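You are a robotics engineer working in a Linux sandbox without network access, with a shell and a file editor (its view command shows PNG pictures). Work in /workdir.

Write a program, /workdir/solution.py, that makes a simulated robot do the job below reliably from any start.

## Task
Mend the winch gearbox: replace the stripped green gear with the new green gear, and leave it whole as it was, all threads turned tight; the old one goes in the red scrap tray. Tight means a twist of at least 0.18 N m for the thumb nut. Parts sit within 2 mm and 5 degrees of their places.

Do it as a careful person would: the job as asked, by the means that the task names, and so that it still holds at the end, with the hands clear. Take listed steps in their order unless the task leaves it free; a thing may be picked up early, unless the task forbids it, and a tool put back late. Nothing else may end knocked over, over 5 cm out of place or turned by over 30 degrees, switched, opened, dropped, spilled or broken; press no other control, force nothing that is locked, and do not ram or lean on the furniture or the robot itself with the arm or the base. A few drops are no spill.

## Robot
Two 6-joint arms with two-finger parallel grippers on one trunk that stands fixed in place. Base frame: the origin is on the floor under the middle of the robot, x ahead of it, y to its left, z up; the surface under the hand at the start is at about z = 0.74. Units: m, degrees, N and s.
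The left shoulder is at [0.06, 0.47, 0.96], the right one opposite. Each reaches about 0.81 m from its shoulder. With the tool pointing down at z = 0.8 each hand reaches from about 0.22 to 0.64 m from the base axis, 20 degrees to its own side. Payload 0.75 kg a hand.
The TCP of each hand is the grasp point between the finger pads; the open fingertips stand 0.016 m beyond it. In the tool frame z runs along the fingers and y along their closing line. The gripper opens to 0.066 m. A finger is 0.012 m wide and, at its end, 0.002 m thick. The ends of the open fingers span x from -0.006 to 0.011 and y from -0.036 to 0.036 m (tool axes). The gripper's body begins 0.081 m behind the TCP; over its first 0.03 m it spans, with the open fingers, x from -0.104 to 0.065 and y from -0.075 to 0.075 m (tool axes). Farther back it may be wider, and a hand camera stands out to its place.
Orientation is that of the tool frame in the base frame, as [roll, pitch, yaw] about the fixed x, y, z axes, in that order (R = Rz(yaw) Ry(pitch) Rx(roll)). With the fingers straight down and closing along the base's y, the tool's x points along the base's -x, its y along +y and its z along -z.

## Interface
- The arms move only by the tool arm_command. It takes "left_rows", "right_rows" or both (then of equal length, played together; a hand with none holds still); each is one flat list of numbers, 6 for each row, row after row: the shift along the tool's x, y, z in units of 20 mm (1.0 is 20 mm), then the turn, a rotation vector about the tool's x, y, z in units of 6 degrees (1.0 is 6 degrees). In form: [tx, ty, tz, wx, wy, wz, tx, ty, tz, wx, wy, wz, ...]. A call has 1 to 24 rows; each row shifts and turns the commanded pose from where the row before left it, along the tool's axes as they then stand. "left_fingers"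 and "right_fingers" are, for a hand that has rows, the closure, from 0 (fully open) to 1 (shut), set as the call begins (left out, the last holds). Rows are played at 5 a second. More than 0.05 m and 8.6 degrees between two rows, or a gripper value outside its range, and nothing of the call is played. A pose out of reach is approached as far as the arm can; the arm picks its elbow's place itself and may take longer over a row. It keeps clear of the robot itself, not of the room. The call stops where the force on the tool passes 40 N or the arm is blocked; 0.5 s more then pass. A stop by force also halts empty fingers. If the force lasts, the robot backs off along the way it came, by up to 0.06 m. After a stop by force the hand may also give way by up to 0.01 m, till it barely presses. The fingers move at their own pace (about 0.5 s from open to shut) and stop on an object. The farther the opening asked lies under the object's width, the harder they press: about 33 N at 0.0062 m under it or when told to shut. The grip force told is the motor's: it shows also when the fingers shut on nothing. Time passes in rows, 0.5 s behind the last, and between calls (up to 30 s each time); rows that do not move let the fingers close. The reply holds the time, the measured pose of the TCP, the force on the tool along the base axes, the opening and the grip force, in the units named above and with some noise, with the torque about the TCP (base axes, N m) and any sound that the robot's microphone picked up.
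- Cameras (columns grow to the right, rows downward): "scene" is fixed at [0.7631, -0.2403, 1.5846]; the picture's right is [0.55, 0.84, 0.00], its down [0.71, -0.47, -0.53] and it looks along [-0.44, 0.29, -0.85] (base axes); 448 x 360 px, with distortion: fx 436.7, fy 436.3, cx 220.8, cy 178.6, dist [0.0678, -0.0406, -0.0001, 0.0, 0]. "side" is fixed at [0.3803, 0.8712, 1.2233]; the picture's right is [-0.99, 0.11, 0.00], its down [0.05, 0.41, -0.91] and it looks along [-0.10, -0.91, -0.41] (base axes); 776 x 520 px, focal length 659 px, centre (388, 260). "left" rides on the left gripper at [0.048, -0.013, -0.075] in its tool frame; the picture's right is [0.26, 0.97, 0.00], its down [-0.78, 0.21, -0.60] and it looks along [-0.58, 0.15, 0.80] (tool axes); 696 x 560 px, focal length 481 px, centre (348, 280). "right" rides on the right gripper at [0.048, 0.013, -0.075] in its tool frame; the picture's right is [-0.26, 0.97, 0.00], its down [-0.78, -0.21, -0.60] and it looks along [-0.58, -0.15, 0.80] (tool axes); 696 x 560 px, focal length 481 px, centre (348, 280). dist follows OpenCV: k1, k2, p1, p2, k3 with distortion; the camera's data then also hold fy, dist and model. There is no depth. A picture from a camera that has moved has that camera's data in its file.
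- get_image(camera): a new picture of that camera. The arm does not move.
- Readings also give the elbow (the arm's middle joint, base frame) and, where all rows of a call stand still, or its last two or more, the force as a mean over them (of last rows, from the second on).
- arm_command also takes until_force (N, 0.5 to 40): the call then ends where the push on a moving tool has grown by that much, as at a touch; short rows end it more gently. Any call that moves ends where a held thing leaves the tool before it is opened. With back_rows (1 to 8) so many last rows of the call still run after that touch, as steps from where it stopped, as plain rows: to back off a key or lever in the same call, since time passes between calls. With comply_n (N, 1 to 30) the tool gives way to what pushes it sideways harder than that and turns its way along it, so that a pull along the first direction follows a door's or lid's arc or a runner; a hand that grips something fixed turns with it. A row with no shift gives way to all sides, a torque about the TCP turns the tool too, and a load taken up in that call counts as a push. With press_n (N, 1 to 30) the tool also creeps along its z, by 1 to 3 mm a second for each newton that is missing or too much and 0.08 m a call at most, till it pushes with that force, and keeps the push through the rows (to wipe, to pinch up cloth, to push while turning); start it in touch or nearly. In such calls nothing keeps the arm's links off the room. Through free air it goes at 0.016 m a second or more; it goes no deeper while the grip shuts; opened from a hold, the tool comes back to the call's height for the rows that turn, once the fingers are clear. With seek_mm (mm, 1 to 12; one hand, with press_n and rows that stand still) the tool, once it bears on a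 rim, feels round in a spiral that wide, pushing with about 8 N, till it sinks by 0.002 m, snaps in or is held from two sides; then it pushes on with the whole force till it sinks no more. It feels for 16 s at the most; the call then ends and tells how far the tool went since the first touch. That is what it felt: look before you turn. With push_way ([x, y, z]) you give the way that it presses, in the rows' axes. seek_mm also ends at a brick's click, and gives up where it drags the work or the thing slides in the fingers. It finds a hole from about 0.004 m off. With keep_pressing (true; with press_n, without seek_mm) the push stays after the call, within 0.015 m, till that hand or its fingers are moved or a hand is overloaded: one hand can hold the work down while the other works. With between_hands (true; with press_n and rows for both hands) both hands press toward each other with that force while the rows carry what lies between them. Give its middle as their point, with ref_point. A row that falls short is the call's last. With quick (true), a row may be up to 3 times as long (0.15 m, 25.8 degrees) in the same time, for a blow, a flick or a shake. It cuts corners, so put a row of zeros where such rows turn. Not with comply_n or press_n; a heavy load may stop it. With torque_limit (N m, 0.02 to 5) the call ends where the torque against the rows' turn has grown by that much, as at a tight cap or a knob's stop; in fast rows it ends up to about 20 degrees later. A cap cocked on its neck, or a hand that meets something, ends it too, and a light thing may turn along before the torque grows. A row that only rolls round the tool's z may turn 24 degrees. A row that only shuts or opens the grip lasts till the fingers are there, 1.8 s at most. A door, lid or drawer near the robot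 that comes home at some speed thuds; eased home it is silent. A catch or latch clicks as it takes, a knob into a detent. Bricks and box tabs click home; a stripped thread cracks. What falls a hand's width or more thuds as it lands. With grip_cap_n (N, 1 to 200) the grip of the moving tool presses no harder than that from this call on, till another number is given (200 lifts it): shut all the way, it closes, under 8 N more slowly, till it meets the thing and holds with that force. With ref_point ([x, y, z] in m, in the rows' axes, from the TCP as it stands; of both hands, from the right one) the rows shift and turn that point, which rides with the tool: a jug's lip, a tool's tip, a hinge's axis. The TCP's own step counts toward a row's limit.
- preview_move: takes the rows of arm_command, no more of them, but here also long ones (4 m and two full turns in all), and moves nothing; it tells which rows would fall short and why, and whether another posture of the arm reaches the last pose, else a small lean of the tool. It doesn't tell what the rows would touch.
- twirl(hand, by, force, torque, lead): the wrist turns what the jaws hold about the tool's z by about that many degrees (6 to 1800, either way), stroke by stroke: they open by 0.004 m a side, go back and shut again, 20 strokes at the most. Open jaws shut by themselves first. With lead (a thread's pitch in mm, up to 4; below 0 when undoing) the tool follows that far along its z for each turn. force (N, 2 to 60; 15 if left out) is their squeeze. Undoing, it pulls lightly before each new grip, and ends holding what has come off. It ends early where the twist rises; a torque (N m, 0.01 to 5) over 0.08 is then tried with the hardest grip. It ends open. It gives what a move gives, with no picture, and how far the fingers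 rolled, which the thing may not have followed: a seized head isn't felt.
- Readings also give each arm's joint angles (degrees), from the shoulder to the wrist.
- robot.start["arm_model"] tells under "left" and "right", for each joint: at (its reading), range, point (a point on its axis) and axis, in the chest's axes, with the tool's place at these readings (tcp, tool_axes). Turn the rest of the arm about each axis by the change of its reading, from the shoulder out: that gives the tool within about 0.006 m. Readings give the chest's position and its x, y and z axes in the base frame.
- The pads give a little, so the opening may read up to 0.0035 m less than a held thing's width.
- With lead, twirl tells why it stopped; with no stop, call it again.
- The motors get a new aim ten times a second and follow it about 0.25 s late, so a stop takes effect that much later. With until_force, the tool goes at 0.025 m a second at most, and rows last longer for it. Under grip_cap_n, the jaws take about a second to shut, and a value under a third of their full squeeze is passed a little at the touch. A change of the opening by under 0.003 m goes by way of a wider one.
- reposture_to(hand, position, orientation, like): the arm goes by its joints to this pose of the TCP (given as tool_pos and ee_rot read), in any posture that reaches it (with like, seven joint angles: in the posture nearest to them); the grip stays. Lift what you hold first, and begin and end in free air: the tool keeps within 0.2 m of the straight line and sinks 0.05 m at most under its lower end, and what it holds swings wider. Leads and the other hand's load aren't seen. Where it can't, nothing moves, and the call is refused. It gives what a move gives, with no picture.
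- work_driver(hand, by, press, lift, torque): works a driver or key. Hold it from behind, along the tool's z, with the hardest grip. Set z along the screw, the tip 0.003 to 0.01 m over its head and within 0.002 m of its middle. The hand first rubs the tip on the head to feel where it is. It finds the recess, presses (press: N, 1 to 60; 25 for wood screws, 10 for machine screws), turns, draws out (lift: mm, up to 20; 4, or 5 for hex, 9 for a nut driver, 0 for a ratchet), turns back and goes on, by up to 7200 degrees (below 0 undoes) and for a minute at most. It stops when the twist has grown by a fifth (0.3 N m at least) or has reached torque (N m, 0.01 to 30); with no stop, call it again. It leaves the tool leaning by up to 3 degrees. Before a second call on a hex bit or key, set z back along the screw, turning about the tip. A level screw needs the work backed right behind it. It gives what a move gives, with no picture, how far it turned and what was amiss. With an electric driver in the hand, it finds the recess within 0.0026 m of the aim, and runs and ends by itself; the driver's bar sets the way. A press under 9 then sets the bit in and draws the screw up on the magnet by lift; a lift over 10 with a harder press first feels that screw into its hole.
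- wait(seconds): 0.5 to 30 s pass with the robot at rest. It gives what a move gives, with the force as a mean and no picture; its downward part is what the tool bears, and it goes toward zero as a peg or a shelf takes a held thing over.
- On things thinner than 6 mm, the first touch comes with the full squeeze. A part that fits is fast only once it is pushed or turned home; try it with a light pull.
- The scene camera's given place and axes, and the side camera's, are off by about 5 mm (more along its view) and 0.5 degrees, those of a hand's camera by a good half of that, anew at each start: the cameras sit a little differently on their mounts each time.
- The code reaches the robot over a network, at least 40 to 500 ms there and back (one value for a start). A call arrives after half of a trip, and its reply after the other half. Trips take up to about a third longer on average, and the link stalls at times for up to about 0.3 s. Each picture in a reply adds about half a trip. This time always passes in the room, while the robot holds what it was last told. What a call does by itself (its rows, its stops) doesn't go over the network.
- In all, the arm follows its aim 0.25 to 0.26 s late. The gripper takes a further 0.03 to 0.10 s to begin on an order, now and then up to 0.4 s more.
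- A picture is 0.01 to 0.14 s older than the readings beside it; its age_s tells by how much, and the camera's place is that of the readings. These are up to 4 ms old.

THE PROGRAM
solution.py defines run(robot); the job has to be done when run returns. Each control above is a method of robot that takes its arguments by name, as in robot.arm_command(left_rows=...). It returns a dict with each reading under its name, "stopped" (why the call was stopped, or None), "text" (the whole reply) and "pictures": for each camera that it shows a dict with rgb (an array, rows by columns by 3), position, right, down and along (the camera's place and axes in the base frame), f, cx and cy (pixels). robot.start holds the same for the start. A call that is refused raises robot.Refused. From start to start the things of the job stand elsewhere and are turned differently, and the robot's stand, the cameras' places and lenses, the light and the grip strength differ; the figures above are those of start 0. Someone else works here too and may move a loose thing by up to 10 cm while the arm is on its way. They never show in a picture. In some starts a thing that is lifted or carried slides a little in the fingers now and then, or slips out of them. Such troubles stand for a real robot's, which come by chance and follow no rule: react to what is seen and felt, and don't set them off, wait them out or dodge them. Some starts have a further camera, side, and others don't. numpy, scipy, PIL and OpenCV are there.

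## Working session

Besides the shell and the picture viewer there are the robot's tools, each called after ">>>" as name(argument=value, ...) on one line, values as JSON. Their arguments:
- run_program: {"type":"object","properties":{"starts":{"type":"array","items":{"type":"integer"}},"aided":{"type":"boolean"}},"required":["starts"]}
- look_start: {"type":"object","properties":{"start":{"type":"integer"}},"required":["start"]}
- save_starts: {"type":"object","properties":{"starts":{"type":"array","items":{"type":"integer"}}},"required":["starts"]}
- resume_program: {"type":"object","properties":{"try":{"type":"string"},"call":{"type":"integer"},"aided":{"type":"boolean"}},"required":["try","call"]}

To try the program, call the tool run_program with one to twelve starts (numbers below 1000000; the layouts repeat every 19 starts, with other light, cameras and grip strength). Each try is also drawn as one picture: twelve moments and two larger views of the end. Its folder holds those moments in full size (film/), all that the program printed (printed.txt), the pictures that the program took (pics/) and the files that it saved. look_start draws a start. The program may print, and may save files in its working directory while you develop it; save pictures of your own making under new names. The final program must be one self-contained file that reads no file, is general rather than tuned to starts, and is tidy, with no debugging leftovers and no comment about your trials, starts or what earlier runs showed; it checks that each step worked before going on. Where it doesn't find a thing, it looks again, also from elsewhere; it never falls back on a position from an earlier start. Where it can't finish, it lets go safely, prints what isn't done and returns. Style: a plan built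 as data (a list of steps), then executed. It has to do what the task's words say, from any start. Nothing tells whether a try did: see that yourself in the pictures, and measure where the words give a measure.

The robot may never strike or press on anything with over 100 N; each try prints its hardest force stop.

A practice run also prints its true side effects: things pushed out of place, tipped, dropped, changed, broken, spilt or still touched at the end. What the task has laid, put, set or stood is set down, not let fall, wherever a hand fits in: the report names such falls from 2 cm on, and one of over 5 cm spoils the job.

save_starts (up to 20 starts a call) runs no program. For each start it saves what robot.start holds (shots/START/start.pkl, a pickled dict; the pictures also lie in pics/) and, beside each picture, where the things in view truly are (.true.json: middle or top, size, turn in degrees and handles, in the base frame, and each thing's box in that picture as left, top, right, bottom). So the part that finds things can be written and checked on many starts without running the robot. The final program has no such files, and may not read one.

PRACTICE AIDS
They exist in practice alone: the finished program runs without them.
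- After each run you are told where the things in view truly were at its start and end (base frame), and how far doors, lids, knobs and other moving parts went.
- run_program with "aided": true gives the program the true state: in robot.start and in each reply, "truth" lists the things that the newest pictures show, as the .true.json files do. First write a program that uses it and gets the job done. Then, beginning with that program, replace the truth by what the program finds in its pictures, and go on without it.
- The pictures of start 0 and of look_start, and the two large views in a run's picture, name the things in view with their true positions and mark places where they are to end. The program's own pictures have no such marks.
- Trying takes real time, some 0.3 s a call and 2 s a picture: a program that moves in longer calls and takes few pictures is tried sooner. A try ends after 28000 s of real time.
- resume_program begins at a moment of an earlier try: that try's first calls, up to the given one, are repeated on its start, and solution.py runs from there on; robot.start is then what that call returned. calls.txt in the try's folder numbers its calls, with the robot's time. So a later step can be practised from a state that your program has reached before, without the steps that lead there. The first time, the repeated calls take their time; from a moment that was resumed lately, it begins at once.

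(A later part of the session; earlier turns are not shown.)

>>> run_program(starts=[0,4,7,12], aided=true)

```text
start 0: the program ran to its end; ended at 350 s after 184 calls; force stops 12, the hardest at 72 N; side effects: winch bridge is still touched; winch nut a is still touched; picture: runs/023_start0/film.png
truly, at the start (base frame, m): gearbox case middle [0.437, 0.046, 0.786], turned -113.0 degrees; orange gear middle [0.444, 0.063, 0.795], turned -113.0 degrees; green gear middle [0.413, 0.346, 0.764], turned -134.0 degrees; blue drum gear middle [0.416, -0.004, 0.804], turned -113.0 degrees; bridge bar middle [0.437, 0.046, 0.822], turned -113.0 degrees; thumb nut middle [0.475, 0.138, 0.832], turned -113.0 degrees; thumb nut middle [0.398, -0.046, 0.832], turned -113.0 degrees; stripped green gear middle [0.432, 0.028, 0.8], turned -113.0 degrees; winch scrap top [0.438, -0.162, 0.744], turned -102.0 degrees; red scrap tray middle [0.438, -0.162, 0.755], turned -102.0 degrees; peg board middle [0.446, 0.295, 0.752], turned -75.0 degrees; model wheel middle [0.644, -0.05, 0.755], turned -58.0 degrees; nine-hole beam middle [0.61, -0.21, 0.745], turned -28.0 degrees; wheels tray middle [0.67, -0.05, 0.76], turned -90.0 degrees; thirty-six-tooth gear middle [0.63, 0.111, 0.747], turned -78.0 degrees; twenty-four-tooth gear middle [0.63, 0.17, 0.747], turned -50.0 degrees
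truly, at the end (base frame, m): gearbox case middle [0.38, 0.086, 0.786], turned -87.0 degrees; orange gear middle [0.379, 0.104, 0.795], turned -87.0 degrees; green gear middle [0.413, 0.346, 0.764], turned -134.0 degrees; blue drum gear middle [0.383, 0.032, 0.804], turned -89.0 degrees; bridge bar middle [0.381, 0.087, 0.822], turned -87.0 degrees; thumb nut middle [0.375, 0.186, 0.838], turned 138.0 degrees; thumb nut middle [0.374, -0.307, 0.747], turned 63.0 degrees; stripped green gear middle [0.383, 0.068, 0.8], turned -87.0 degrees; winch scrap top [0.438, -0.162, 0.744], turned -102.0 degrees; peg board middle [0.446, 0.295, 0.752], turned -75.0 degrees; twenty-four-tooth gear middle [0.63, 0.17, 0.747], turned -50.0 degrees; forty-tooth gear middle [0.63, 0.229, 0.747], turned -126.0 degrees; thirty-six-tooth gear middle [0.63, 0.111, 0.747], turned -78.0 degrees; gears tray middle [0.66, 0.17, 0.76], turned -90.0 degrees; forty-tooth gear middle [0.69, 0.17, 0.747], turned -95.0 degrees; twenty-tooth gear middle [0.69, 0.229, 0.747], turned -111.0 degrees
truly, parts that move: generator crank turns from 0 (shut) to 360 (open) degrees: -0 at the start, -0 to -0 on the way, -0 at the end; main mouse second button slides from 0 (shut) to 1 (open) mm: -0 at the start, -0 to -0 on the way, -0 at the end; tower power button slides from 0 (shut) to 2 (open) mm: -0 at the start, -0 to -0 on the way, -0 at the end
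he force on the tool passed its limit at 40 N (the readings are from after the stop); the commanded pose is now the measured one
put aside the motor-end nut: the left hand was stopped: stopped in row 5 (left hand): the force on the tool passed its limit at 72 N (the readings are from after the stop); the commanded pose is now the measured one
put aside the motor-end nut: the left hand was stopped: stopped in row 5 (left hand): the force on the tool passed its limit at 51 N (the readings are from after the stop); the commanded pose is now the measured one
put aside the motor-end nut: the left hand was stopped: stopped in row 8 (left hand): the force on the tool passed its limit at 46 N (the readings are from after the stop); the commanded pose is now the measured one
put aside the motor-end nut: the left hand was stopped: stopped in row 5 (left hand): the force on the tool passed its limit at 47 N (the readings are from after the stop); the commanded pose is now the measured one
put aside the motor-end nut: the left hand was stopped: stopped in row 5 (left hand): the force on the tool passed its limit at 47 N (the readings are from after the stop); the commanded pose is now the measured one
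Not done from put aside the motor-end nut
take the hands away: the left hand was stopped: stopped in row 10 (left hand): the force on the tool passed its limit at 46 N (the readings are from after the stop); the commanded pose is now the measured one
take the hands away: the left hand was stopped: stopped in row 5 (left hand): the force on the tool passed its limit at 60 N (the readings are from after the stop); the commanded pose is now the measured one
take the hands away: the left hand was stopped: stopped in row 8 (left hand): the force on the tool passed its limit at 40 N (the readings are from after the stop); the commanded pose is now the measured one
take the hands away: the left hand was stopped: stopped in row 5 (left hand): the force on the tool passed its limit at 40 N (the readings are from after the stop); the commanded pose is now the measured one
take the hands away: the left hand was stopped: stopped in row 5 (left hand): the force on the tool passed its limit at 40 N (the readings are from after the stop); the commanded pose is now the measured one
take the hands away: the left hand was stopped: stopped in row 6 (left hand): the force on the tool passed its limit at 46 N (the readings are from after the stop); the commanded pose is now the measured one

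start 4: the program ran to its end; ended at 1079 s after 597 calls; force stops 2, the hardest at 40 N; side effects: none; picture: runs/023_start4/film.png
truly, at the start (base frame, m): gearbox case middle [0.479, -0.094, 0.786], turned -97.0 degrees; orange gear middle [0.481, -0.076, 0.795], turned -97.0 degrees; green gear middle [0.461, 0.157, 0.765], turned 129.0 degrees; blue drum gear middle [0.472, -0.148, 0.804], turned -97.0 degrees; bridge bar middle [0.479, -0.094, 0.822], turned -97.0 degrees; thumb nut middle [0.492, 0.005, 0.832], turned -97.0 degrees; thumb nut middle [0.466, -0.194, 0.832], turned -97.0 degrees; stripped green gear middle [0.479, -0.113, 0.8], turned -97.0 degrees; winch scrap top [0.466, -0.357, 0.744], turned -81.0 degrees; peg board middle [0.447, 0.209, 0.752], turned -85.0 degrees; red scrap tray middle [0.466, -0.357, 0.755], turned -81.0 degrees; twenty-four-tooth gear middle [0.63, 0.07, 0.747], turned -50.0 degrees; thirty-six-tooth gear middle [0.63, 0.011, 0.747], turned -78.0 degrees; forty-tooth gear middle [0.63, 0.129, 0.747], turned -126.0 degrees; gears tray middle [0.66, 0.07, 0.76], turned -90.0 degrees; nine-hole beam middle [0.61, -0.31, 0.745], turned -28.0 degrees
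truly, at the end (base frame, m): gearbox case middle [0.476, -0.093, 0.786], turned -97.0 degrees; orange gear middle [0.478, -0.075, 0.795], turned -95.0 degrees; green gear middle [0.474, -0.111, 0.8], turned 80.0 degrees; blue drum gear middle [0.47, -0.148, 0.804], turned -96.0 degrees; bridge bar middle [0.466, -0.602, 0.744], turned 133.0 degrees; thumb nut middle [0.383, 0.064, 0.747], turned 34.0 degrees; thumb nut middle [0.377, -0.071, 0.747], turned 130.0 degrees; stripped green gear middle [0.484, -0.357, 0.761], turned -125.0 degrees; winch scrap top [0.466, -0.357, 0.744], turned -81.0 degrees; programming lead plug middle [0.582, 0.619, 0.968], turned -90.0 degrees; red scrap tray middle [0.466, -0.357, 0.755], turned -81.0 degrees; main mouse middle [0.466, 0.574, 0.761], turned -48.0 degrees; hard mouse pad middle [0.437, 0.593, 0.741], turned -87.0 degrees; main mouse second button middle [0.496, 0.581, 0.767], slid to -0.0 (shut 0.0, open 0.001); memory stick middle [0.584, 0.384, 0.744], turned -70.0 degrees; peg board middle [0.447, 0.209, 0.752], turned -85.0 degrees
truly, parts that move: main mouse second button slides from 0 (shut) to 1 (open) mm: -0 at the start, -0 to -0 on the way, -0 at the end; main mouse main button slides from 0 (shut) to 1 (open) mm: -0 at the start, -0 to -0 on the way, -0 at the end; main mouse wheel turns from 0 (shut) to 360 (open) degrees: -0 at the start, -0 to -0 on the way, -0 at the end; generator crank turns from 0 (shut) to 360 (open) degrees: -0 at the start, -0 to -0 on the way, -0 at the end; generator pinion turns from 0 (shut) to 360 (open) degrees: 0 at the start, 0 to 0 on the way, 0 at the end; top drawer slides from 0 (shut) to 380 (open) mm: 0 at the start, 0 to 0 on the way, 0 at the end
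unscrew the motor-end nut: the left hand was stopped: stopped in row 21 (left hand): the held thing left the tool; the commanded pose is now the measured one
fit the new gear: the right hand cannot reach [458. 149. 785.]
fit the new gear: the fingers missed the new gear
fit the new gear: the fingers missed the new gear
fit the drum gear: the right hand was stopped: stopped in row 7 (right hand): the force on the tool passed its limit at 40 N (the readings are from after the stop); the commanded pose is now the measured one
fit the drum gear: the fingers missed the drum gear
fit the bridge bar: the fingers missed the bridge bar
fit the bridge bar: the bridge bar did not go down to its seat
fit the bridge bar: the bridge bar did not go down to its seat
fit the bridge bar: the bridge bar did not go down to its seat
fit the bridge bar: the bridge bar did not go down to its seat
fit the bridge bar: the bridge bar did not go down to its seat
Not done from fit the bridge bar

start 7: the program ran to its end; ended at 932 s after 472 calls; force stops 1, the hardest at 47 N; side effects: none; picture: runs/023_start7/film.png
truly, at the start (base frame, m): gearbox case middle [0.288, -0.021, 0.786], turned -89.0 degrees; orange gear middle [0.288, -0.003, 0.795], turned -89.0 degrees; green gear middle [0.431, 0.13, 0.757], turned -106.0 degrees; blue drum gear middle [0.289, -0.075, 0.804], turned -89.0 degrees; bridge bar middle [0.288, -0.021, 0.822], turned -89.0 degrees; thumb nut middle [0.286, 0.079, 0.832], turned -89.0 degrees; thumb nut middle [0.29, -0.121, 0.832], turned -89.0 degrees; stripped green gear middle [0.291, -0.039, 0.8], turned -89.0 degrees; winch scrap top [0.365, -0.288, 0.744], turned -81.0 degrees; red scrap tray middle [0.365, -0.288,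 0.755], turned -81.0 degrees; nine-hole beam middle [0.51, -0.26, 0.745], turned -28.0 degrees; thirty-six-tooth gear middle [0.53, 0.061, 0.747], turned -78.0 degrees; twenty-four-tooth gear middle [0.53, 0.12, 0.747], turned -50.0 degrees; thirty-six-tooth gear middle [0.54, -0.34, 0.743], turned -90.0 degrees; model wheel middle [0.544, -0.1, 0.755], turned -58.0 degrees; peg board middle [0.316, 0.253, 0.752], turned -92.0 degrees
truly, at the end (base frame, m): gearbox case middle [0.288, -0.021, 0.786], turned -89.0 degrees; orange gear middle [0.288, -0.003, 0.795], turned -90.0 degrees; green gear middle [0.387, -0.313, 0.761], turned -155.0 degrees; blue drum gear middle [0.288, -0.076, 0.804], turned -93.0 degrees; bridge bar middle [0.288, -0.021, 0.822], turned -89.0 degrees; thumb nut middle [0.347, 0.389, 0.747], turned 170.0 degrees; thumb nut middle [0.419, -0.065, 0.747], turned 109.0 degrees; stripped green gear middle [0.291, -0.039, 0.8], turned -87.0 degrees; winch scrap top [0.367, -0.292, 0.744], turned -82.0 degrees; tower power button middle [0.491, 0.63, 0.854], slid to -0.0 (shut 0.0, open 0.002); main mouse middle [0.366, 0.624, 0.761], turned -48.0 degrees; main mouse second button middle [0.396, 0.631, 0.767], slid to -0.0 (shut 0.0, open 0.001); hard mouse pad middle [0.337, 0.643, 0.741], turned -87.0 degrees; red scrap tray middle [0.367, -0.292, 0.755], turned -82.0 degrees; memory stick middle [0.484, 0.434, 0.744], turned -70.0 degrees; peg board middle [0.316, 0.253, 0.752], turned -92.0 degrees
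truly, parts that move: tower power button slides from 0 (shut) to 2 (open) mm: -0 at the start, -0 to -0 on the way, -0 at the end; main mouse second button slides from 0 (shut) to 1 (open) mm: -0 at the start, -0 to -0 on the way, -0 at the end; generator crank turns from 0 (shut) to 360 (open) degrees: -0 at the start, -0 to -0 on the way, -0 at the end; generator pinion turns from 0 (shut) to 360 (open) degrees: 0 at the start, 0 to 0 on the way, 0 at the end
scrap the stripped gear: the stripped gear did not stay where it was put
fit the drum gear: the right hand was stopped: stopped in row 8 (right hand): the force on the tool passed its limit at 47 N (the readings are from after the stop); the commanded pose is now the measured one
fit the bridge bar: the bridge bar did not go down to its seat
fit the bridge bar: the bridge bar did not go down to its seat
fit the bridge bar: the left hand was stopped: stopped in row 9 (left hand): the held thing left the tool; the commanded pose is now the measured one
fit the bridge bar: the bridge bar is no longer where it was
fit the bridge bar: the bridge bar is out of reach
fit the bridge bar: the bridge bar is out of reach
Not done from fit the bridge bar

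start 12: the program ran to its end; ended at 330 s after 184 calls; force stops 12, the hardest at 71 N; side effects: winch scrap tipped; winch scrap was pushed out of place; winch bridge is still touched; winch nut a is still touched; picture: runs/023_start12/film.png
truly, at the start (base frame, m): gearbox case middle [0.394, -0.121, 0.786], turned -91.0 degrees; orange gear middle [0.394, -0.103, 0.795], turned -91.0 degrees; green gear middle [0.364, 0.163, 0.77], turned -46.0 degrees; blue drum gear middle [0.393, -0.175, 0.804], turned -91.0 degrees; bridge bar middle [0.394, -0.121, 0.822], turned -91.0 degrees; thumb nut middle [0.395, -0.021, 0.832], turned -91.0 degrees; thumb nut middle [0.393, -0.221, 0.832], turned -91.0 degrees; stripped green gear middle [0.396, -0.139, 0.8], turned -91.0 degrees; winch scrap top [0.41, -0.373, 0.744], turned -81.0 degrees; red scrap tray middle [0.41, -0.373, 0.755], turned -81.0 degrees; peg board middle [0.421, 0.204, 0.752], turned -81.0 degrees; thirty-six-tooth gear middle [0.58, 0.011, 0.747], turned -78.0 degrees; twenty-four-tooth gear middle [0.58, 0.07, 0.747], turned -50.0 degrees; thirty-six-tooth gear middle [0.59, -0.39, 0.743], turned -90.0 degrees; nine-hole beam middle [0.56, -0.31, 0.745], turned -28.0 degrees; forty-tooth gear middle [0.58, 0.129, 0.747], turned -126.0 degrees
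truly, at the end (base frame, m): gearbox case middle [0.312, -0.696, 0.787], turned -114.0 degrees; orange gear middle [0.319, -0.679, 0.796], turned -114.0 degrees; green gear middle [0.364, 0.163, 0.77], turned -46.0 degrees; blue drum gear middle [0.289, -0.745, 0.804], turned -115.0 degrees; bridge bar middle [0.312, -0.696, 0.822], turned -114.0 degrees; thumb nut middle [0.353, -0.604, 0.838], turned 84.0 degrees; thumb nut middle [0.338, -0.906, 0.006], turned 127.0 degrees; stripped green gear middle [0.306, -0.713, 0.8], turned -115.0 degrees; rubber stamp middle [0.58, -0.75, 0.779], turned -90.0 degrees; main mouse middle [0.416, 0.574, 0.761], turned -48.0 degrees; main mouse main button middle [0.427, 0.603, 0.767], slid to -0.0 (shut 0.0, open 0.001); main mouse wheel middle [0.437, 0.593, 0.767], turned to -0.0 degrees (shut 0.0, open 360.0); main mouse second button middle [0.446, 0.581, 0.767], slid to -0.0 (shut 0.0, open 0.001); hard mouse pad middle [0.387, 0.593, 0.741], turned -87.0 degrees; tower power button middle [0.541, 0.58, 0.854], slid to -0.0 (shut 0.0, open 0.002); thirty-six-tooth gear middle [0.59, -0.39, 0.743], turned -90.0 degrees
truly, parts that move: generator crank turns from 0 (shut) to 360 (open) degrees: -0 at the start, -0 to -0 on the way, -0 at the end; generator pinion turns from 0 (shut) to 360 (open) degrees: 0 at the start, 0 to 0 on the way, 0 at the end; main mouse second button slides from 0 (shut) to 1 (open) mm: -0 at the start, -0 to -0 on the way, -0 at the end; main mouse main button slides from 0 (shut) to 1 (open) mm: -0 at the start, -0 to -0 on the way, -0 at the end; main mouse wheel turns from 0 (shut) to 360 (open) degrees: -0 at the start, -0 to -0 on the way, -0 at the end; tower power button slides from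 0 (shut) to 2 (open) mm: -0 at the start, -0 to -0 on the way, -0 at the end
passed its limit at 71 N (the readings are from after the stop); the commanded pose is now the measured one
put aside the motor-end nut: the right hand was stopped: stopped in row 6 (right hand): the force on the tool passed its limit at 49 N (the readings are from after the stop); the commanded pose is now the measured one
put aside the motor-end nut: the right hand was stopped: stopped in row 6 (right hand): the force on the tool passed its limit at 41 N (the readings are from after the stop); the commanded pose is now the measured one
put aside the motor-end nut: the right hand was stopped: stopped in row 6 (right hand): the force on the tool passed its limit at 47 N (the readings are from after the stop); the commanded pose is now the measured one
put aside the motor-end nut: the right hand was stopped: stopped in row 7 (right hand): the force on the tool passed its limit at 40 N (the readings are from after the stop); the commanded pose is now the measured one
put aside the motor-end nut: the right hand was stopped: stopped in row 7 (right hand): the force on the tool passed its limit at 43 N (the readings are from after the stop); the commanded pose is now the measured one
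Not done from put aside the motor-end nut
take the hands away: the right hand was stopped: stopped in row 4 (right hand): the force on the tool passed its limit at 47 N (the readings are from after the stop); the commanded pose is now the measured one
take the hands away: the right hand was stopped: stopped in row 6 (right hand): the force on the tool passed its limit at 56 N (the readings are from after the stop); the commanded pose is now the measured one
take the hands away: the right hand was stopped: stopped in row 6 (right hand): the force on the tool passed its limit at 49 N (the readings are from after the stop); the commanded pose is now the measured one
take the hands away: the right hand was stopped: stopped in row 9 (right hand): the force on the tool passed its limit at 40 N (the readings are from after the stop); the commanded pose is now the measured one
take the hands away: the right hand was stopped: stopped in row 6 (right hand): the force on the tool passed its limit at 55 N (the readings are from after the stop); the commanded pose is now the measured one
take the hands away: the right hand was stopped: stopped in row 6 (right hand): the force on the tool passed its limit at 55 N (the readings are from after the stop); the commanded pose is now the measured one
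```

```bash
cd /workdir; cat > dev/L.sh <<'E'
#!/bin/bash
# L.sh run from-pattern nlines [width]
awk -v p="$2" -v n="$3" '$0~p&&!f{f=1} f&&c++<n' /workdir/runs/$1/log.txt | grep -v "surprise [0-9]\.\|surprise 1[0-9]\." | sed -e 's/  */ /g; s/\[ /[/g; s/ \]/]/g' | cut -c1-${4:-170}
E
chmod +x dev/L.sh; dev/L.sh 023_start0 "step 1 " 400 | grep -vE "sight|measure" | head -70; dev/L.sh 023_start12 "step 3 " 400 | grep -E "rise|hand|sight" | sed -n '20,36p'
```

```text
CHECKPOINT 36 step 1 unscrew the drum-end nut clock 70 cpu 7
 rise 0.00 seen 0.14 miss [0.66 -0.47 -1.03]
 shut 26.7 F [-0.6 0. 1.9]
 turned 310 rise 1.12 T [0.01 -0.21 -0.07] roll T 0.07 F [-5.6 -7.4 -1.1]
 rise 1.12 seen 1.09 miss [0.73 0.63 0.98]
 shut 26.4 F [-8.3 -10.3 0.1]
 turned 310 rise 2.19 T [-0.15 0.19 -0.07] roll T 0.07 F [-1.4 -1.6 3.8]
 rise 2.19 seen 2.03 miss [0.82 0.89 2.11]
 shut 26.4 F [-5.1 -6.6 0.1]
 turned 310 rise 3.22 T [-0.24 0.16 -0.03] roll T 0.03 F [1. 1.1 1.8]
 rise 3.22 seen 3.35 miss [0.04 -0.32 3.21]
 shut 26.7 F [3.8 5. -0.5]
 turned 310 rise 4.33 T [0.05 -0.12 -0.04] roll T 0.04 F [-9.9 -11.6 -3.]
 rise 4.33 seen 4.44 miss [-1.01 -1.69 -0.36]
 shut 26.4 F [10.7 13.2 -0.5]
 turned 310 rise 5.44 T [-0.14 -0.33 -0.04] roll T 0.04 F [-1.1 -1.4 -0.5]
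 rise 5.44 seen 5.29 miss [-0.54 -1.17 -1.96]
 shut 26.7 F [2.3 1.9 0.3]
 turned 310 rise 6.47 T [-0.35 -0.08 0.] roll T 0.00 F [3.5 4.3 3.]
 rise 6.47 seen 6.51 miss [1.33 -0.83 0.65]
 shut 26.4 F [-4.3 -7.1 -0.1]
 turned 310 rise 7.56 T [0.06 -0.15 0.03] roll T -0.03 F [-4.2 -4. 0.1]
 in hand [0.97 -0.22 19.77] [-0.4 -0.23 -57.29] open 26.4 rel [1.38 -0.9 21.11] tilt [-1.43 -0.31] yaw 0.3
 truth gearbox 434 44 786 y-113 t0; green g 413 346 764 y-134 t16; blue dr 412 -6 804 y-113 t0; bridge 434 44 822 y-113 t0; thumb n 474 136 832 y-113 t0; thumb n 393 -49 
CHECKPOINT 89 step 2 put aside the drum-end nut clock 164 cpu 10
 in hand [0.87 0.13 19.71] [-0.96 -0.6 -57.28] open 26.4 rel [247.48 86.37 -41.03] tilt [0.93 0.65] yaw 173.7
 set down drum-end nut [372. -312. 740.] height 0.1 F [-3.5 -2.2 16.8]
 truth gearbox 434 44 786 y-113 t0; green g 413 346 764 y-134 t16; blue dr 412 -6 804 y-113 t0; bridge 434 44 822 y-113 t0; thumb n 474 136 832 y-113 t0; thumb n 374 -307
CHECKPOINT 98 step 3 unscrew the motor-end nut clock 185 cpu 10
 rise 0.00 seen 1.31 miss [0.63 -0.17 -0.39]
 shut 26.7 F [-9.5 7.5 0.9]
 turned 310 rise 1.47 T [-0.24 -0.38 0.06] roll T -0.06 F [-10. 7. 1.1]
 rise 1.47 seen 2.56 miss [-1.16 0.62 0.51]
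 shut 26.4 F [8.2 -7.1 3.2]
 turned 310 rise 2.87 T [-0.16 0.06 -0.04] roll T 0.04 F [3. -2.1 3.4]
 rise 2.87 seen 3.86 miss [1.16 -0.31 2.44]
 shut 26.4 F [-3. 2.1 -0.5]
 turned 310 rise 4.24 T [0.01 0.46 -0.07] roll T 0.07 F [9.1 -7. 3.2]
 rise 4.24 seen 4.87 miss [0.77 -0.6 0.96]
 shut 26.7 F [3.1 -3.5 2.]
 turned 310 rise 5.51 T [0.05 0.34 -0.06] roll T 0.06 F [3.7 -2.7 1.4]
 rise 5.51 seen 6.11 miss [-0.61 -0.36 1.39]
 shut 26.4 F [-3.9 3.5 -0.4]
 turned 310 rise 6.77 T [-0.33 -0.14 0.01] roll T -0.00 F [-10.8 7.8 0.5]
 rise 6.77 seen 7.37 miss [0.18 -0.44 2.57]
 shut 26.7 F [14.6 -10.9 0.2]
 turned 310 rise 8.02 T [-0.33 -0.19 -0.01] roll T 0.01 F [-6.5 5.3 -2.1]
 surprise 29.3 box [435.41 43.34] -112.9
 in hand [0.23 -0.26 20.] [-1.28 2.54 -57.23] open 26.7 rel [0.39 2.84 14.44] tilt [1.55 -1.27] yaw -2.0
 truth gearbox 431 44 790 y-112 t2; green g 413 346 764 y-134 t16; blue dr 411 -7 806 y-112 t2; bridge 431 43 826 y-112 t2; thumb n 468 135 846 y-58 t2; thumb n 374 -307 
CHECKPOINT 140 step 4 put aside the motor-end nut clock 265 cpu 13
 call 142 arm_command {} -> stopped in row 12 (left hand): the force on the tool passed its limit at 40 N (the readings are from after the stop); the commanded pose is no
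TROUBLE put aside the motor-end nut the left hand was stopped: stopped in row 12 (left hand): the force on the tool passed its limit at 40 N (the readings are from after 
 call 146 arm_command {} -> stopped in row 5 (left hand): the force on the tool passed its limit at 72 N (the readings are from after the stop); the commanded pose is now
TROUBLE put aside the motor-end nut the left hand was stopped: stopped in row 5 (left hand): the force on the tool passed its limit at 72 N (the readings are from after t
 call 150 arm_command {} -> stopped in row 5 (left hand): the force on the tool passed its limit at 51 N (the readings are from after the stop); the commanded pose is now
TROUBLE put aside the motor-end nut the left hand was stopped: stopped in row 5 (left hand): the force on the tool passed its limit at 51 N (the readings are from after t
 call 154 arm_command {} -> stopped in row 8 (left hand): the force on the tool passed its limit at 46 N (the readings are from after the stop); the commanded pose is now
TROUBLE put aside the motor-end nut the left hand was stopped: stopped in row 8 (left hand): the force on the tool passed its limit at 46 N (the readings are from after t
 call 158 arm_command {} -> stopped in row 5 (left hand): the force on the tool passed its limit at 47 N (the readings are from after the stop); the commanded pose is now
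TROUBLE put aside the motor-end nut the left hand was stopped: stopped in row 5 (left hand): the force on the tool passed its limit at 47 N (the readings are from after t
 call 162 arm_command {} -> stopped in row 5 (left hand): the force on the tool passed its limit at 47 N (the readings are from after the stop); the commanded pose is now
TROUBLE put aside the motor-end nut the left hand was stopped: stopped in row 5 (left hand): the force on the tool passed its limit at 47 N (the readings are from after t
FAILED put aside the motor-end nut
 call 163 arm_command {} -> stopped in row 10 (left hand): the force on the tool passed its limit at 46 N (the readings are from after the stop); the commanded pose is no
TROUBLE take the hands away the left hand was stopped: stopped in row 10 (left hand): the force on the tool passed its limit at 46 N (the readings are from after the stop
 call 167 arm_command {} -> stopped in row 5 (left hand): the force on the tool passed its limit at 60 N (the readings are from after the stop); the commanded pose is now
TROUBLE take the hands away the left hand was stopped: stopped in row 5 (left hand): the force on the tool passed its limit at 60 N (the readings are from after the stop)
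 call 171 arm_command {} -> stopped in row 8 (left hand): the force on the tool passed its limit at 40 N (the readings are from after the stop); the commanded pose is now
TROUBLE take the hands away the left hand was stopped: stopped in row 8 (left hand): the force on the tool passed its limit at 40 N (the readings are from after the stop)
n056_sight_right call 140 score 0.47 n 414 [5.92 2.26 -1.35] [0.15 0.19 -1.78]
 surprise 22.8 box [388.77 -123.58] -90.4
 in hand [-0.51 -0.55 21.8] [-2.4 0.5 -57.24] open 26.4 rel [0.61 2.15 12.87] tilt [0.46 -0.59] yaw -1.3
 call 143 arm_command {} -> stopped in row 3 (right hand): the force on the tool passed its limit at 71 N (the readings are from after the stop); the commanded pose is no
TROUBLE put aside the motor-end nut the right hand was stopped: stopped in row 3 (right hand): the force on the tool passed its limit at 71 N (the readings are from after
 call 147 arm_command {} -> stopped in row 6 (right hand): the force on the tool passed its limit at 49 N (the readings are from after the stop); the commanded pose is no
TROUBLE put aside the motor-end nut the right hand was stopped: stopped in row 6 (right hand): the force on the tool passed its limit at 49 N (the readings are from after
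 call 151 arm_command {} -> stopped in row 6 (right hand): the force on the tool passed its limit at 41 N (the readings are from after the stop); the commanded pose is no
TROUBLE put aside the motor-end nut the right hand was stopped: stopped in row 6 (right hand): the force on the tool passed its limit at 41 N (the readings are from after
 call 155 arm_command {} -> stopped in row 6 (right hand): the force on the tool passed its limit at 47 N (the readings are from after the stop); the commanded pose is no
TROUBLE put aside the motor-end nut the right hand was stopped: stopped in row 6 (right hand): the force on the tool passed its limit at 47 N (the readings are from after
 call 159 arm_command {} -> stopped in row 7 (right hand): the force on the tool passed its limit at 40 N (the readings are from after the stop); the commanded pose is no
TROUBLE put aside the motor-end nut the right hand was stopped: stopped in row 7 (right hand): the force on the tool passed its limit at 40 N (the readings are from after
 call 163 arm_command {} -> stopped in row 7 (right hand): the force on the tool passed its limit at 43 N (the readings are from after the stop); the commanded pose is no
TROUBLE put aside the motor-end nut the right hand was stopped: stopped in row 7 (right hand): the force on the tool passed its limit at 43 N (the readings are from after
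 call 164 arm_command {} -> stopped in row 4 (right hand): the force on the tool passed its limit at 47 N (the readings are from after the stop); the commanded pose is no
TROUBLE take the hands away the right hand was stopped: stopped in row 4 (right hand): the force on the tool passed its limit at 47 N (the readings are from after the sto
```

```bash
cd /workdir && ls src dev runs | head -120 && wc -l src/*
```

```text
dev:
L.sh
a1.py
a2.py
a3.py
a4.py
a5.py
a6.py
a7.py
a8.py
a9.py
build.sh
common.py
crop.py
debug.py
draw.py
e2.py
ed.py
exp_head.py
f1.py
fits.pkl
g.pkl
g1.py
g2.py
kin.py
lib.py
list.py
m.png
m.py
m1.png
mont.py
plot.py
proto.py
proto2.py
r2.py
r3.py
r4.py
r5.py
r6.py
reach.py
replay.py
src_v1
t1.py
t2.py
t3.py
t4.py
t5.py
t6.py
v0.py
x1.py
x2.py
x3.py
x4.py
x5.py
x6.py
x7.py
x8.py
x9.py
y1.py

runs:
002_start12
003_start12
004_start13
004_start17
004_start3
005_start0
005_start3
006_start0
006_start3
007_start0
008_start0
009_start0
010_start0
011_start0
012_start0
013_start0
014_start0
015_start0
016_start0
017_start0
018_start0
019_start0
020_start0
022_start1
022_start14
022_start4
022_start5
023_start0
023_start12
023_start4
023_start7

src:
10_base.py
20_shapes.py
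30_vision.py
35_find.py
40_arm.py
50_bench.py
60_look.py
70_work.py
90_plan.py
  117 src/10_base.py
  218 src/20_shapes.py
  285 src/30_vision.py
  124 src/35_find.py
  275 src/40_arm.py
  220 src/50_bench.py
  163 src/60_look.py
  311 src/70_work.py
   51 src/90_plan.py
 1764 total
```

```bash
cd /workdir && cat src/10_base* src/20_shapes*
```

```text
"""Mends the winch gearbox: swaps the stripped green gear for the new one.

Lengths are in mm and angles in degrees unless said otherwise; poses are 4 x 4 matrices.
The parts are found by fitting their known shapes to the hand cameras' pictures, and each
picture of the gearbox also calibrates the arm that took it.
"""
import copy
import itertools

import cv2
import numpy as np
from scipy.spatial.transform import Rotation

TABLE = 740.0
X, Y, UP = np.eye(3)
DEG = np.pi / 180
TIPS = np.array([0.0, 0.0, 16.0])       # the fingertips in the tool frame


class Trouble(Exception):
    """A step did not work."""


# ---------------------------------------------------------------- poses

def rot(vector):
    return cv2.Rodrigues(np.asarray(vector, float))[0]


def rotvec(matrix):
    return Rotation.from_matrix(matrix).as_rotvec()


def frame(rotation=np.eye(3), at=(0, 0, 0)):
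    pose = np.eye(4)
    pose[:3, :3], pose[:3, 3] = rotation, at
    return pose


def inv(pose):
    return frame(pose[:3, :3].T, -pose[:3, :3].T @ pose[:3, 3])


def apply(pose, points):
    return np.asarray(points, float) @ pose[:3, :3].T + pose[:3, 3]


def upright(at, yaw=0.0):
    return frame(rot(UP * yaw * DEG), at)


def shifted(pose, by):
    return frame(pose[:3, :3], pose[:3, 3] + by)


def twist(six, pivot):
    """The motion that turns about pivot by six[3:] (radians) and shifts by six[:3]."""
    turn = rot(six[3:])
    return frame(turn, pivot - turn @ pivot + six[:3])


def untwist(motion, pivot):
    return np.r_[apply(motion, pivot) - pivot, rotvec(motion[:3, :3])]


def turned(pose, vector, pivot):
    """The pose turned about pivot by a rotation vector in degrees."""
    return twist(np.r_[0, 0, 0, vector * DEG], pivot) @ pose


def unit(vector):
    return vector / (np.linalg.norm(vector, axis=-1, keepdims=True) + 1e-12)


def heading(angle):
    return np.array([np.cos(angle * DEG), np.sin(angle * DEG), 0.0])


def azimuth(vector):
    return np.arctan2(vector[1], vector[0]) / DEG


def wrap(angle, period=360.0):
    return (angle + period / 2) % period - period / 2


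def apart(a, b):
    """The level distance between two poses."""
    return np.linalg.norm((a - b)[:2, 3])


def tilt(pose, way=UP):
    return np.arccos(np.clip(pose[:3, 2] @ way, -1, 1)) / DEG


def levelled(pose):
    """The pose with its z set straight up by the shortest turn."""
    return turned(pose, unit(np.cross(pose[:3, 2], UP)) * tilt(pose), pose[:3, 3])


def hand_down(facing, lean=0.0):
    """Tool axes with the fingers down, the camera looking toward facing, and the tips leaning that way."""
    return rot(UP * facing * DEG) @ rot(-Y * lean * DEG) @ np.diag([-1.0, 1.0, -1.0])


def spread(shift, turn, axes=np.eye(3)):
    """Covariance of a twist from its deviations (mm, degrees) along the given axes."""
    both = np.kron(np.eye(2), axes)
    return both @ np.diag(np.r_[np.ones(3) * shift, np.ones(3) * turn * DEG] ** 2) @ both.T


def lever(offset):
    """Carries a twist to a pivot that lies offset away."""
    carry = np.eye(6)
    carry[:3, 3:] = np.cross(np.eye(3), offset).T
    return carry


# ---------------------------------------------------------------- shapes

class Solid:
    """An upright prism, with points and outward normals round its outline."""
    hollow = False
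    teeth = 0
    flanks = 0

    def __init__(self, centre, size, low, high, top=True, bottom=True):
        self.centre, self.size, self.low, self.high = np.array(centre, float), size, low, high
        self.top, self.bottom = top, bottom

    def span(self, points, eye):
        """The stretch of each ray from a point to the eye that lies between the end faces."""
        way = eye - points
        rise = np.where(np.abs(way[:, 2]) < 1e-9, 1e-9, way[:, 2])
        a, b = (self.low - points[:, 2]) / rise, (self.high - points[:, 2]) / rise
        return (np.maximum(np.minimum(a, b), 0), np.minimum(np.maximum(a, b), 1),
                points[:, :2] - self.centre, way[:, :2] + 1e-9)

    def edges(self, eye):
        """Rows of point, outward normal, tangent and weight for the edges that face the eye."""
        count = len(self.points)
        front = ((eye[:2] - self.points) * self.normals).sum(1) > 0
        normals = np.c_[self.normals, np.zeros(count)]
        tangents = np.cross(UP, normals)
        rows = []
        for height, open_face, wanted in ((self.high, eye[2] > self.high, self.top),
                                          (self.low, eye[2] < self.low, self.bottom)):
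            if self.hollow:
                weight = np.full(count, 1.0 * open_face)
            else:
                weight = np.where(front, 0.5, 1.0) if open_face else 1.0 * front
            rows.append(np.c_[self.points, np.full(count, height), normals, tangents, weight * wanted])
        away = eye[:2] - self.centre
        if self.flanks and np.linalg.norm(away) > 1.5 * self.size:
            for side in (-1, 1):
                normal = heading(azimuth(away) + side * np.arccos(self.size / np.linalg.norm(away)) / DEG)
                for share in (np.arange(self.flanks) + 0.5) / self.flanks:
                    height = self.low + share * (self.high - self.low)
                    rows.append(np.r_[self.centre + self.size * normal[:2], height, normal, UP, 1.0][None])
        return np.vstack(rows)

    def corners(self):
        return np.vstack([np.c_[self.points, np.full(len(self.points), z)] for z in (self.low, self.high)])


class Round(Solid):
    def __init__(self, centre, radius, low, high, **edges):
        super().__init__(centre, radius, low, high, **edges)
        angles = np.linspace(0, 2 * np.pi, int(10 + 2.5 * radius), endpoint=False)
        self.normals = np.c_[np.cos(angles), np.sin(angles)]
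        self.points = self.centre + radius * self.normals
        self.flanks = int((high - low) / 2.5)

    def gap(self, points):
        return np.linalg.norm(points[:, :2] - self.centre, axis=1) - self.size

    def hides(self, points, eye):
        first, last, start, way = self.span(points, eye)
        nearest = np.clip(-(start * way).sum(1) / (way * way).sum(1), first, last)
        return (last > first) & (np.linalg.norm(start + nearest[:, None] * way, axis=1) < self.size)


class Hole(Round):
    hollow = True

    def __init__(self, centre, radius, low, high):
        super().__init__(centre, radius, low - 0.3, high + 0.01)
        self.flanks = 0

    def hides(self, points, eye):
        return np.zeros(len(points), bool)


class Block(Solid):
    def __init__(self, centre, half, low, high, **edges):
        super().__init__(centre, np.array(half, float), low, high, **edges)
        points, normals = [], []
        for normal in np.vstack([np.eye(2), -np.eye(2)]):
            along = np.abs(normal[::-1])
            reach = max(along @ self.size - 3, 0)
            for offset in np.linspace(-reach, reach, int(reach / 1.8) + 2):
                points.append(self.centre + normal * self.size + offset * along)
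                normals.append(normal)
        self.points, self.normals = np.array(points), np.array(normals)

    def gap(self, points):
        return (np.abs(points[:, :2] - self.centre) - self.size).max(1)

    def hides(self, points, eye):
        first, last, start, way = self.span(points, eye)
        a, b = (-self.size - start) / way, (self.size - start) / way
        return np.maximum(first, np.minimum(a, b).max(1)) < np.minimum(last, np.maximum(a, b).min(1))


class Toothed(Round):
    """A spur gear; phase is the angle of a tooth."""
    PROFILES = {26: ((23.5, 1.8), (26.0, 1.42), (27.9, 0.55)), 10: ((7.7, 1.35), (9.8, 1.55), (11.8, 0.6))}

    def __init__(self, centre, teeth, low, high, phase, worn=(0, 0)):
        super().__init__(centre, self.PROFILES[teeth][-1][0], low, high)
        self.teeth, self.worn, self.flanks = teeth, worn, 0
        self.set_phase(phase)

    def set_phase(self, phase):
        self.phase = phase
        radii, halves = np.array(self.PROFILES[self.teeth]).T
        radii, halves = np.r_[radii, radii[::-1]], np.r_[-halves, halves[::-1]]
        middles = wrap(phase + np.arange(self.teeth) * 360 / self.teeth)[:, None]
        left = np.where((self.worn[0] < middles) & (middles < self.worn[1]), 0.2, 1.0)
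        self.angles = (middles * DEG + np.arcsin(halves / radii)).ravel()
        self.radii = (radii[0] + (radii - radii[0]) * left).ravel()
        outline = np.c_[np.cos(self.angles), np.sin(self.angles)] * self.radii[:, None]
        sides = np.roll(outline, -1, 0) - outline
        self.points = self.centre + outline + sides / 2
        self.normals = unit(np.c_[sides[:, 1], -sides[:, 0]])

    def hides(self, points, eye):
        hit = super().hides(points, eye)
        if hit.any():
            first, last, start, way = self.span(points[hit], eye)
            shares = first[:, None] + (last - first)[:, None] * np.linspace(0, 1, 10)
            path = start[:, None] + shares[..., None] * way[:, None]
            rim = np.interp(np.arctan2(path[..., 1], path[..., 0]), self.angles, self.radii, period=2 * np.pi)
            hit[hit] = (np.linalg.norm(path, axis=2) < rim).any(1)
        return hit


class Part:
    """A rigid thing whose origin is the middle of its underside.

    seat is its place in the gearbox and post the height of the axle or stud that it goes on. The fingers take it
    where it is width wide, bite deep. place is its pose in the hand, in the gearbox or else in the room.
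    """

    def __init__(self, name, solids, seat=None, post=0.0, width=0.0, bite=0.0, colour=None):
        self.name, self.solids, self.post, self.width, self.bite, self.colour = name, solids, post, width, bite, colour
        self.corners = np.vstack([solid.corners() for solid in solids])
        self.height = self.corners[:, 2].max()
        self.length, self.radius = self.corners[:, :2].max(0)
        self.round = self.length < 2 * self.radius
        self.toothed = any(solid.teeth for solid in solids)
        self.yaws = range(0, 360, 15 if self.round else 180)
        self.seat = self.place = None if seat is None else frame(at=seat)
        self.mounted, self.hand = seat is not None, None

    def grip(self, yaw, lean):
        """The tool's pose in the part's frame."""
        rotation, sine = hand_down(yaw, lean), np.sin(lean * DEG)
        return frame(rotation, UP * (self.height - self.bite + 3 * sine) - rotation @ (TIPS + 8 * sine * X))

    def gap(self, points):
        """How far points of the part's frame stay above or beside it."""
        return np.min([np.maximum(s.gap(points), points[:, 2] - s.high) for s in self.solids if not s.hollow], 0)


def make_parts():
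    """The gearbox as it stands at first, and what is round it; x runs along the bar toward the drum."""
    mid, axle_top, stud_top, mesh = (0, 0), 83.4, 93.3, 180 / 26

    def pin(x, radius, low, high):
        return [Round((x, 0), radius, low, high - 0.8, top=False, bottom=False),
                Round((x, 0), radius - 0.5, high - 0.8, high, bottom=False)]

    def green(name, worn):
        solids = [Toothed(mid, 26, 0.5, 8, mesh, worn), Toothed(mid, 10, 8, 16.8, 0),
                  Round(mid, 6.5, 16.8, 34), Hole(mid, 3.1, 0, 34)]
        return Part(name, solids, (18, 0, 43), axle_top, 13, 12, "green")

    def nut(name, x):
        solids = [Round(mid, 13.5, 0.3, 12.1), Hole(mid, 4.2, 0, 12.1)]
        return Part(name, solids, (x, 0, 86), stud_top, 27, 7.5, "black")

    case = [Block(mid, (114.5, 39.6), 6, 30.5, bottom=False),
            Toothed((-18, 0), 26, 34.5, 42, mesh), Toothed((-18, 0), 10, 42, 50.8, 0),
            Round((-18, 0), 6.5, 50.8, 77), Toothed((-54, 0), 10, 35, 42, 0), Round((-54, 0), 3, 42, 44)]
    for end in (-1, 1):
        case += [Round((100 * end, 0), 7.5, 30.5, 78.2)] + pin(100 * end, 3.5, 78.2, stud_top)
        case += [Round((104.5 * end, 29.8 * side), 3.1, 30.5, 33.3, bottom=False) for side in (-1, 1)]
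    for x, shoulder in ((18, 43.4), (54, 52.3)):
        case += [Round((x, 0), 6.2, 30.5, shoulder)] + pin(x, 2.6, shoulder, axle_top)
    case += pin(-18, 2.6, 77, axle_top)
    drum = [Toothed(mid, 26, 0.5, 8, mesh), Round(mid, 13.9, 8, 23, top=False),
            Round(mid, 15, 23, 25), Hole(mid, 3.1, 0, 25)]
    bar = [Block(mid, (112, 10.05), 0.3, 8)] + [Hole((x, 0), 3.3, 0, 8) for x in (-54, -18, 18, 54)]
    bar += [Hole((x, 0), 3.95, 0, 8) for x in (-100, 100)]
    walls = [Block(58 * way, 60 - 58 * np.abs(way), 0, 30) for way in np.vstack([np.eye(2), -np.eye(2)])]
    parts = {part.name: part for part in (
        Part("case", case, (0, 0, 0)), nut("drum-end nut", 100), nut("motor-end nut", -100),
        Part("bridge bar", bar, (0, 0, 78), stud_top, 20, 6.5),
        Part("drum gear", drum, (54, 0, 52), axle_top, 28, 11, "blue"),
        green("stripped gear", (-150, -45)), green("new gear", (0, 0)),
        Part("scrap tray", walls), Part("robot's stand", [Block(mid, (182, 570), 0, 102)]))}
    parts["new gear"].mounted, parts["new gear"].place = False, None
    parts["robot's stand"].place = frame(at=UP * TABLE)
    return parts


def finger_corners(side, opening):
    """Corners of a finger in the tool frame, at its tip and 46 mm behind: inner -x, inner +x, outer +x, outer -x."""
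    tip = [(-1.6, 0, 16), (8.3, 0, 16), (8.3, 2.05, 16), (-1.6, 2.05, 16)]
    root = [(-18.2, 4.5, -30), (17.5, 4.5, -30), (17.5, 22.05, -30), (-18.2, 22.05, -30)]
    return (np.array([tip, root]) + Y * opening / 2) * (1, side, 1)



def hand_points(opening):
    """Points on the fingers and under the gripper's body and camera, in the tool frame."""
    points = [(x, y, -81) for x in np.linspace(-104, 65, 8) for y in np.linspace(-75, 75, 7)]
    points += [(x, y, -62) for x in (30, 50, 70) for y in (-35, -12, 12, 35)]
    for side in (-1, 1):
        tip, root = finger_corners(side, opening)
        for share in np.linspace(0, 1.5, 7):
            corners = tip + share * (root - tip)
            points += [*corners, *(corners + np.roll(corners, 1, 0)) / 2]
    return np.array(points)
```

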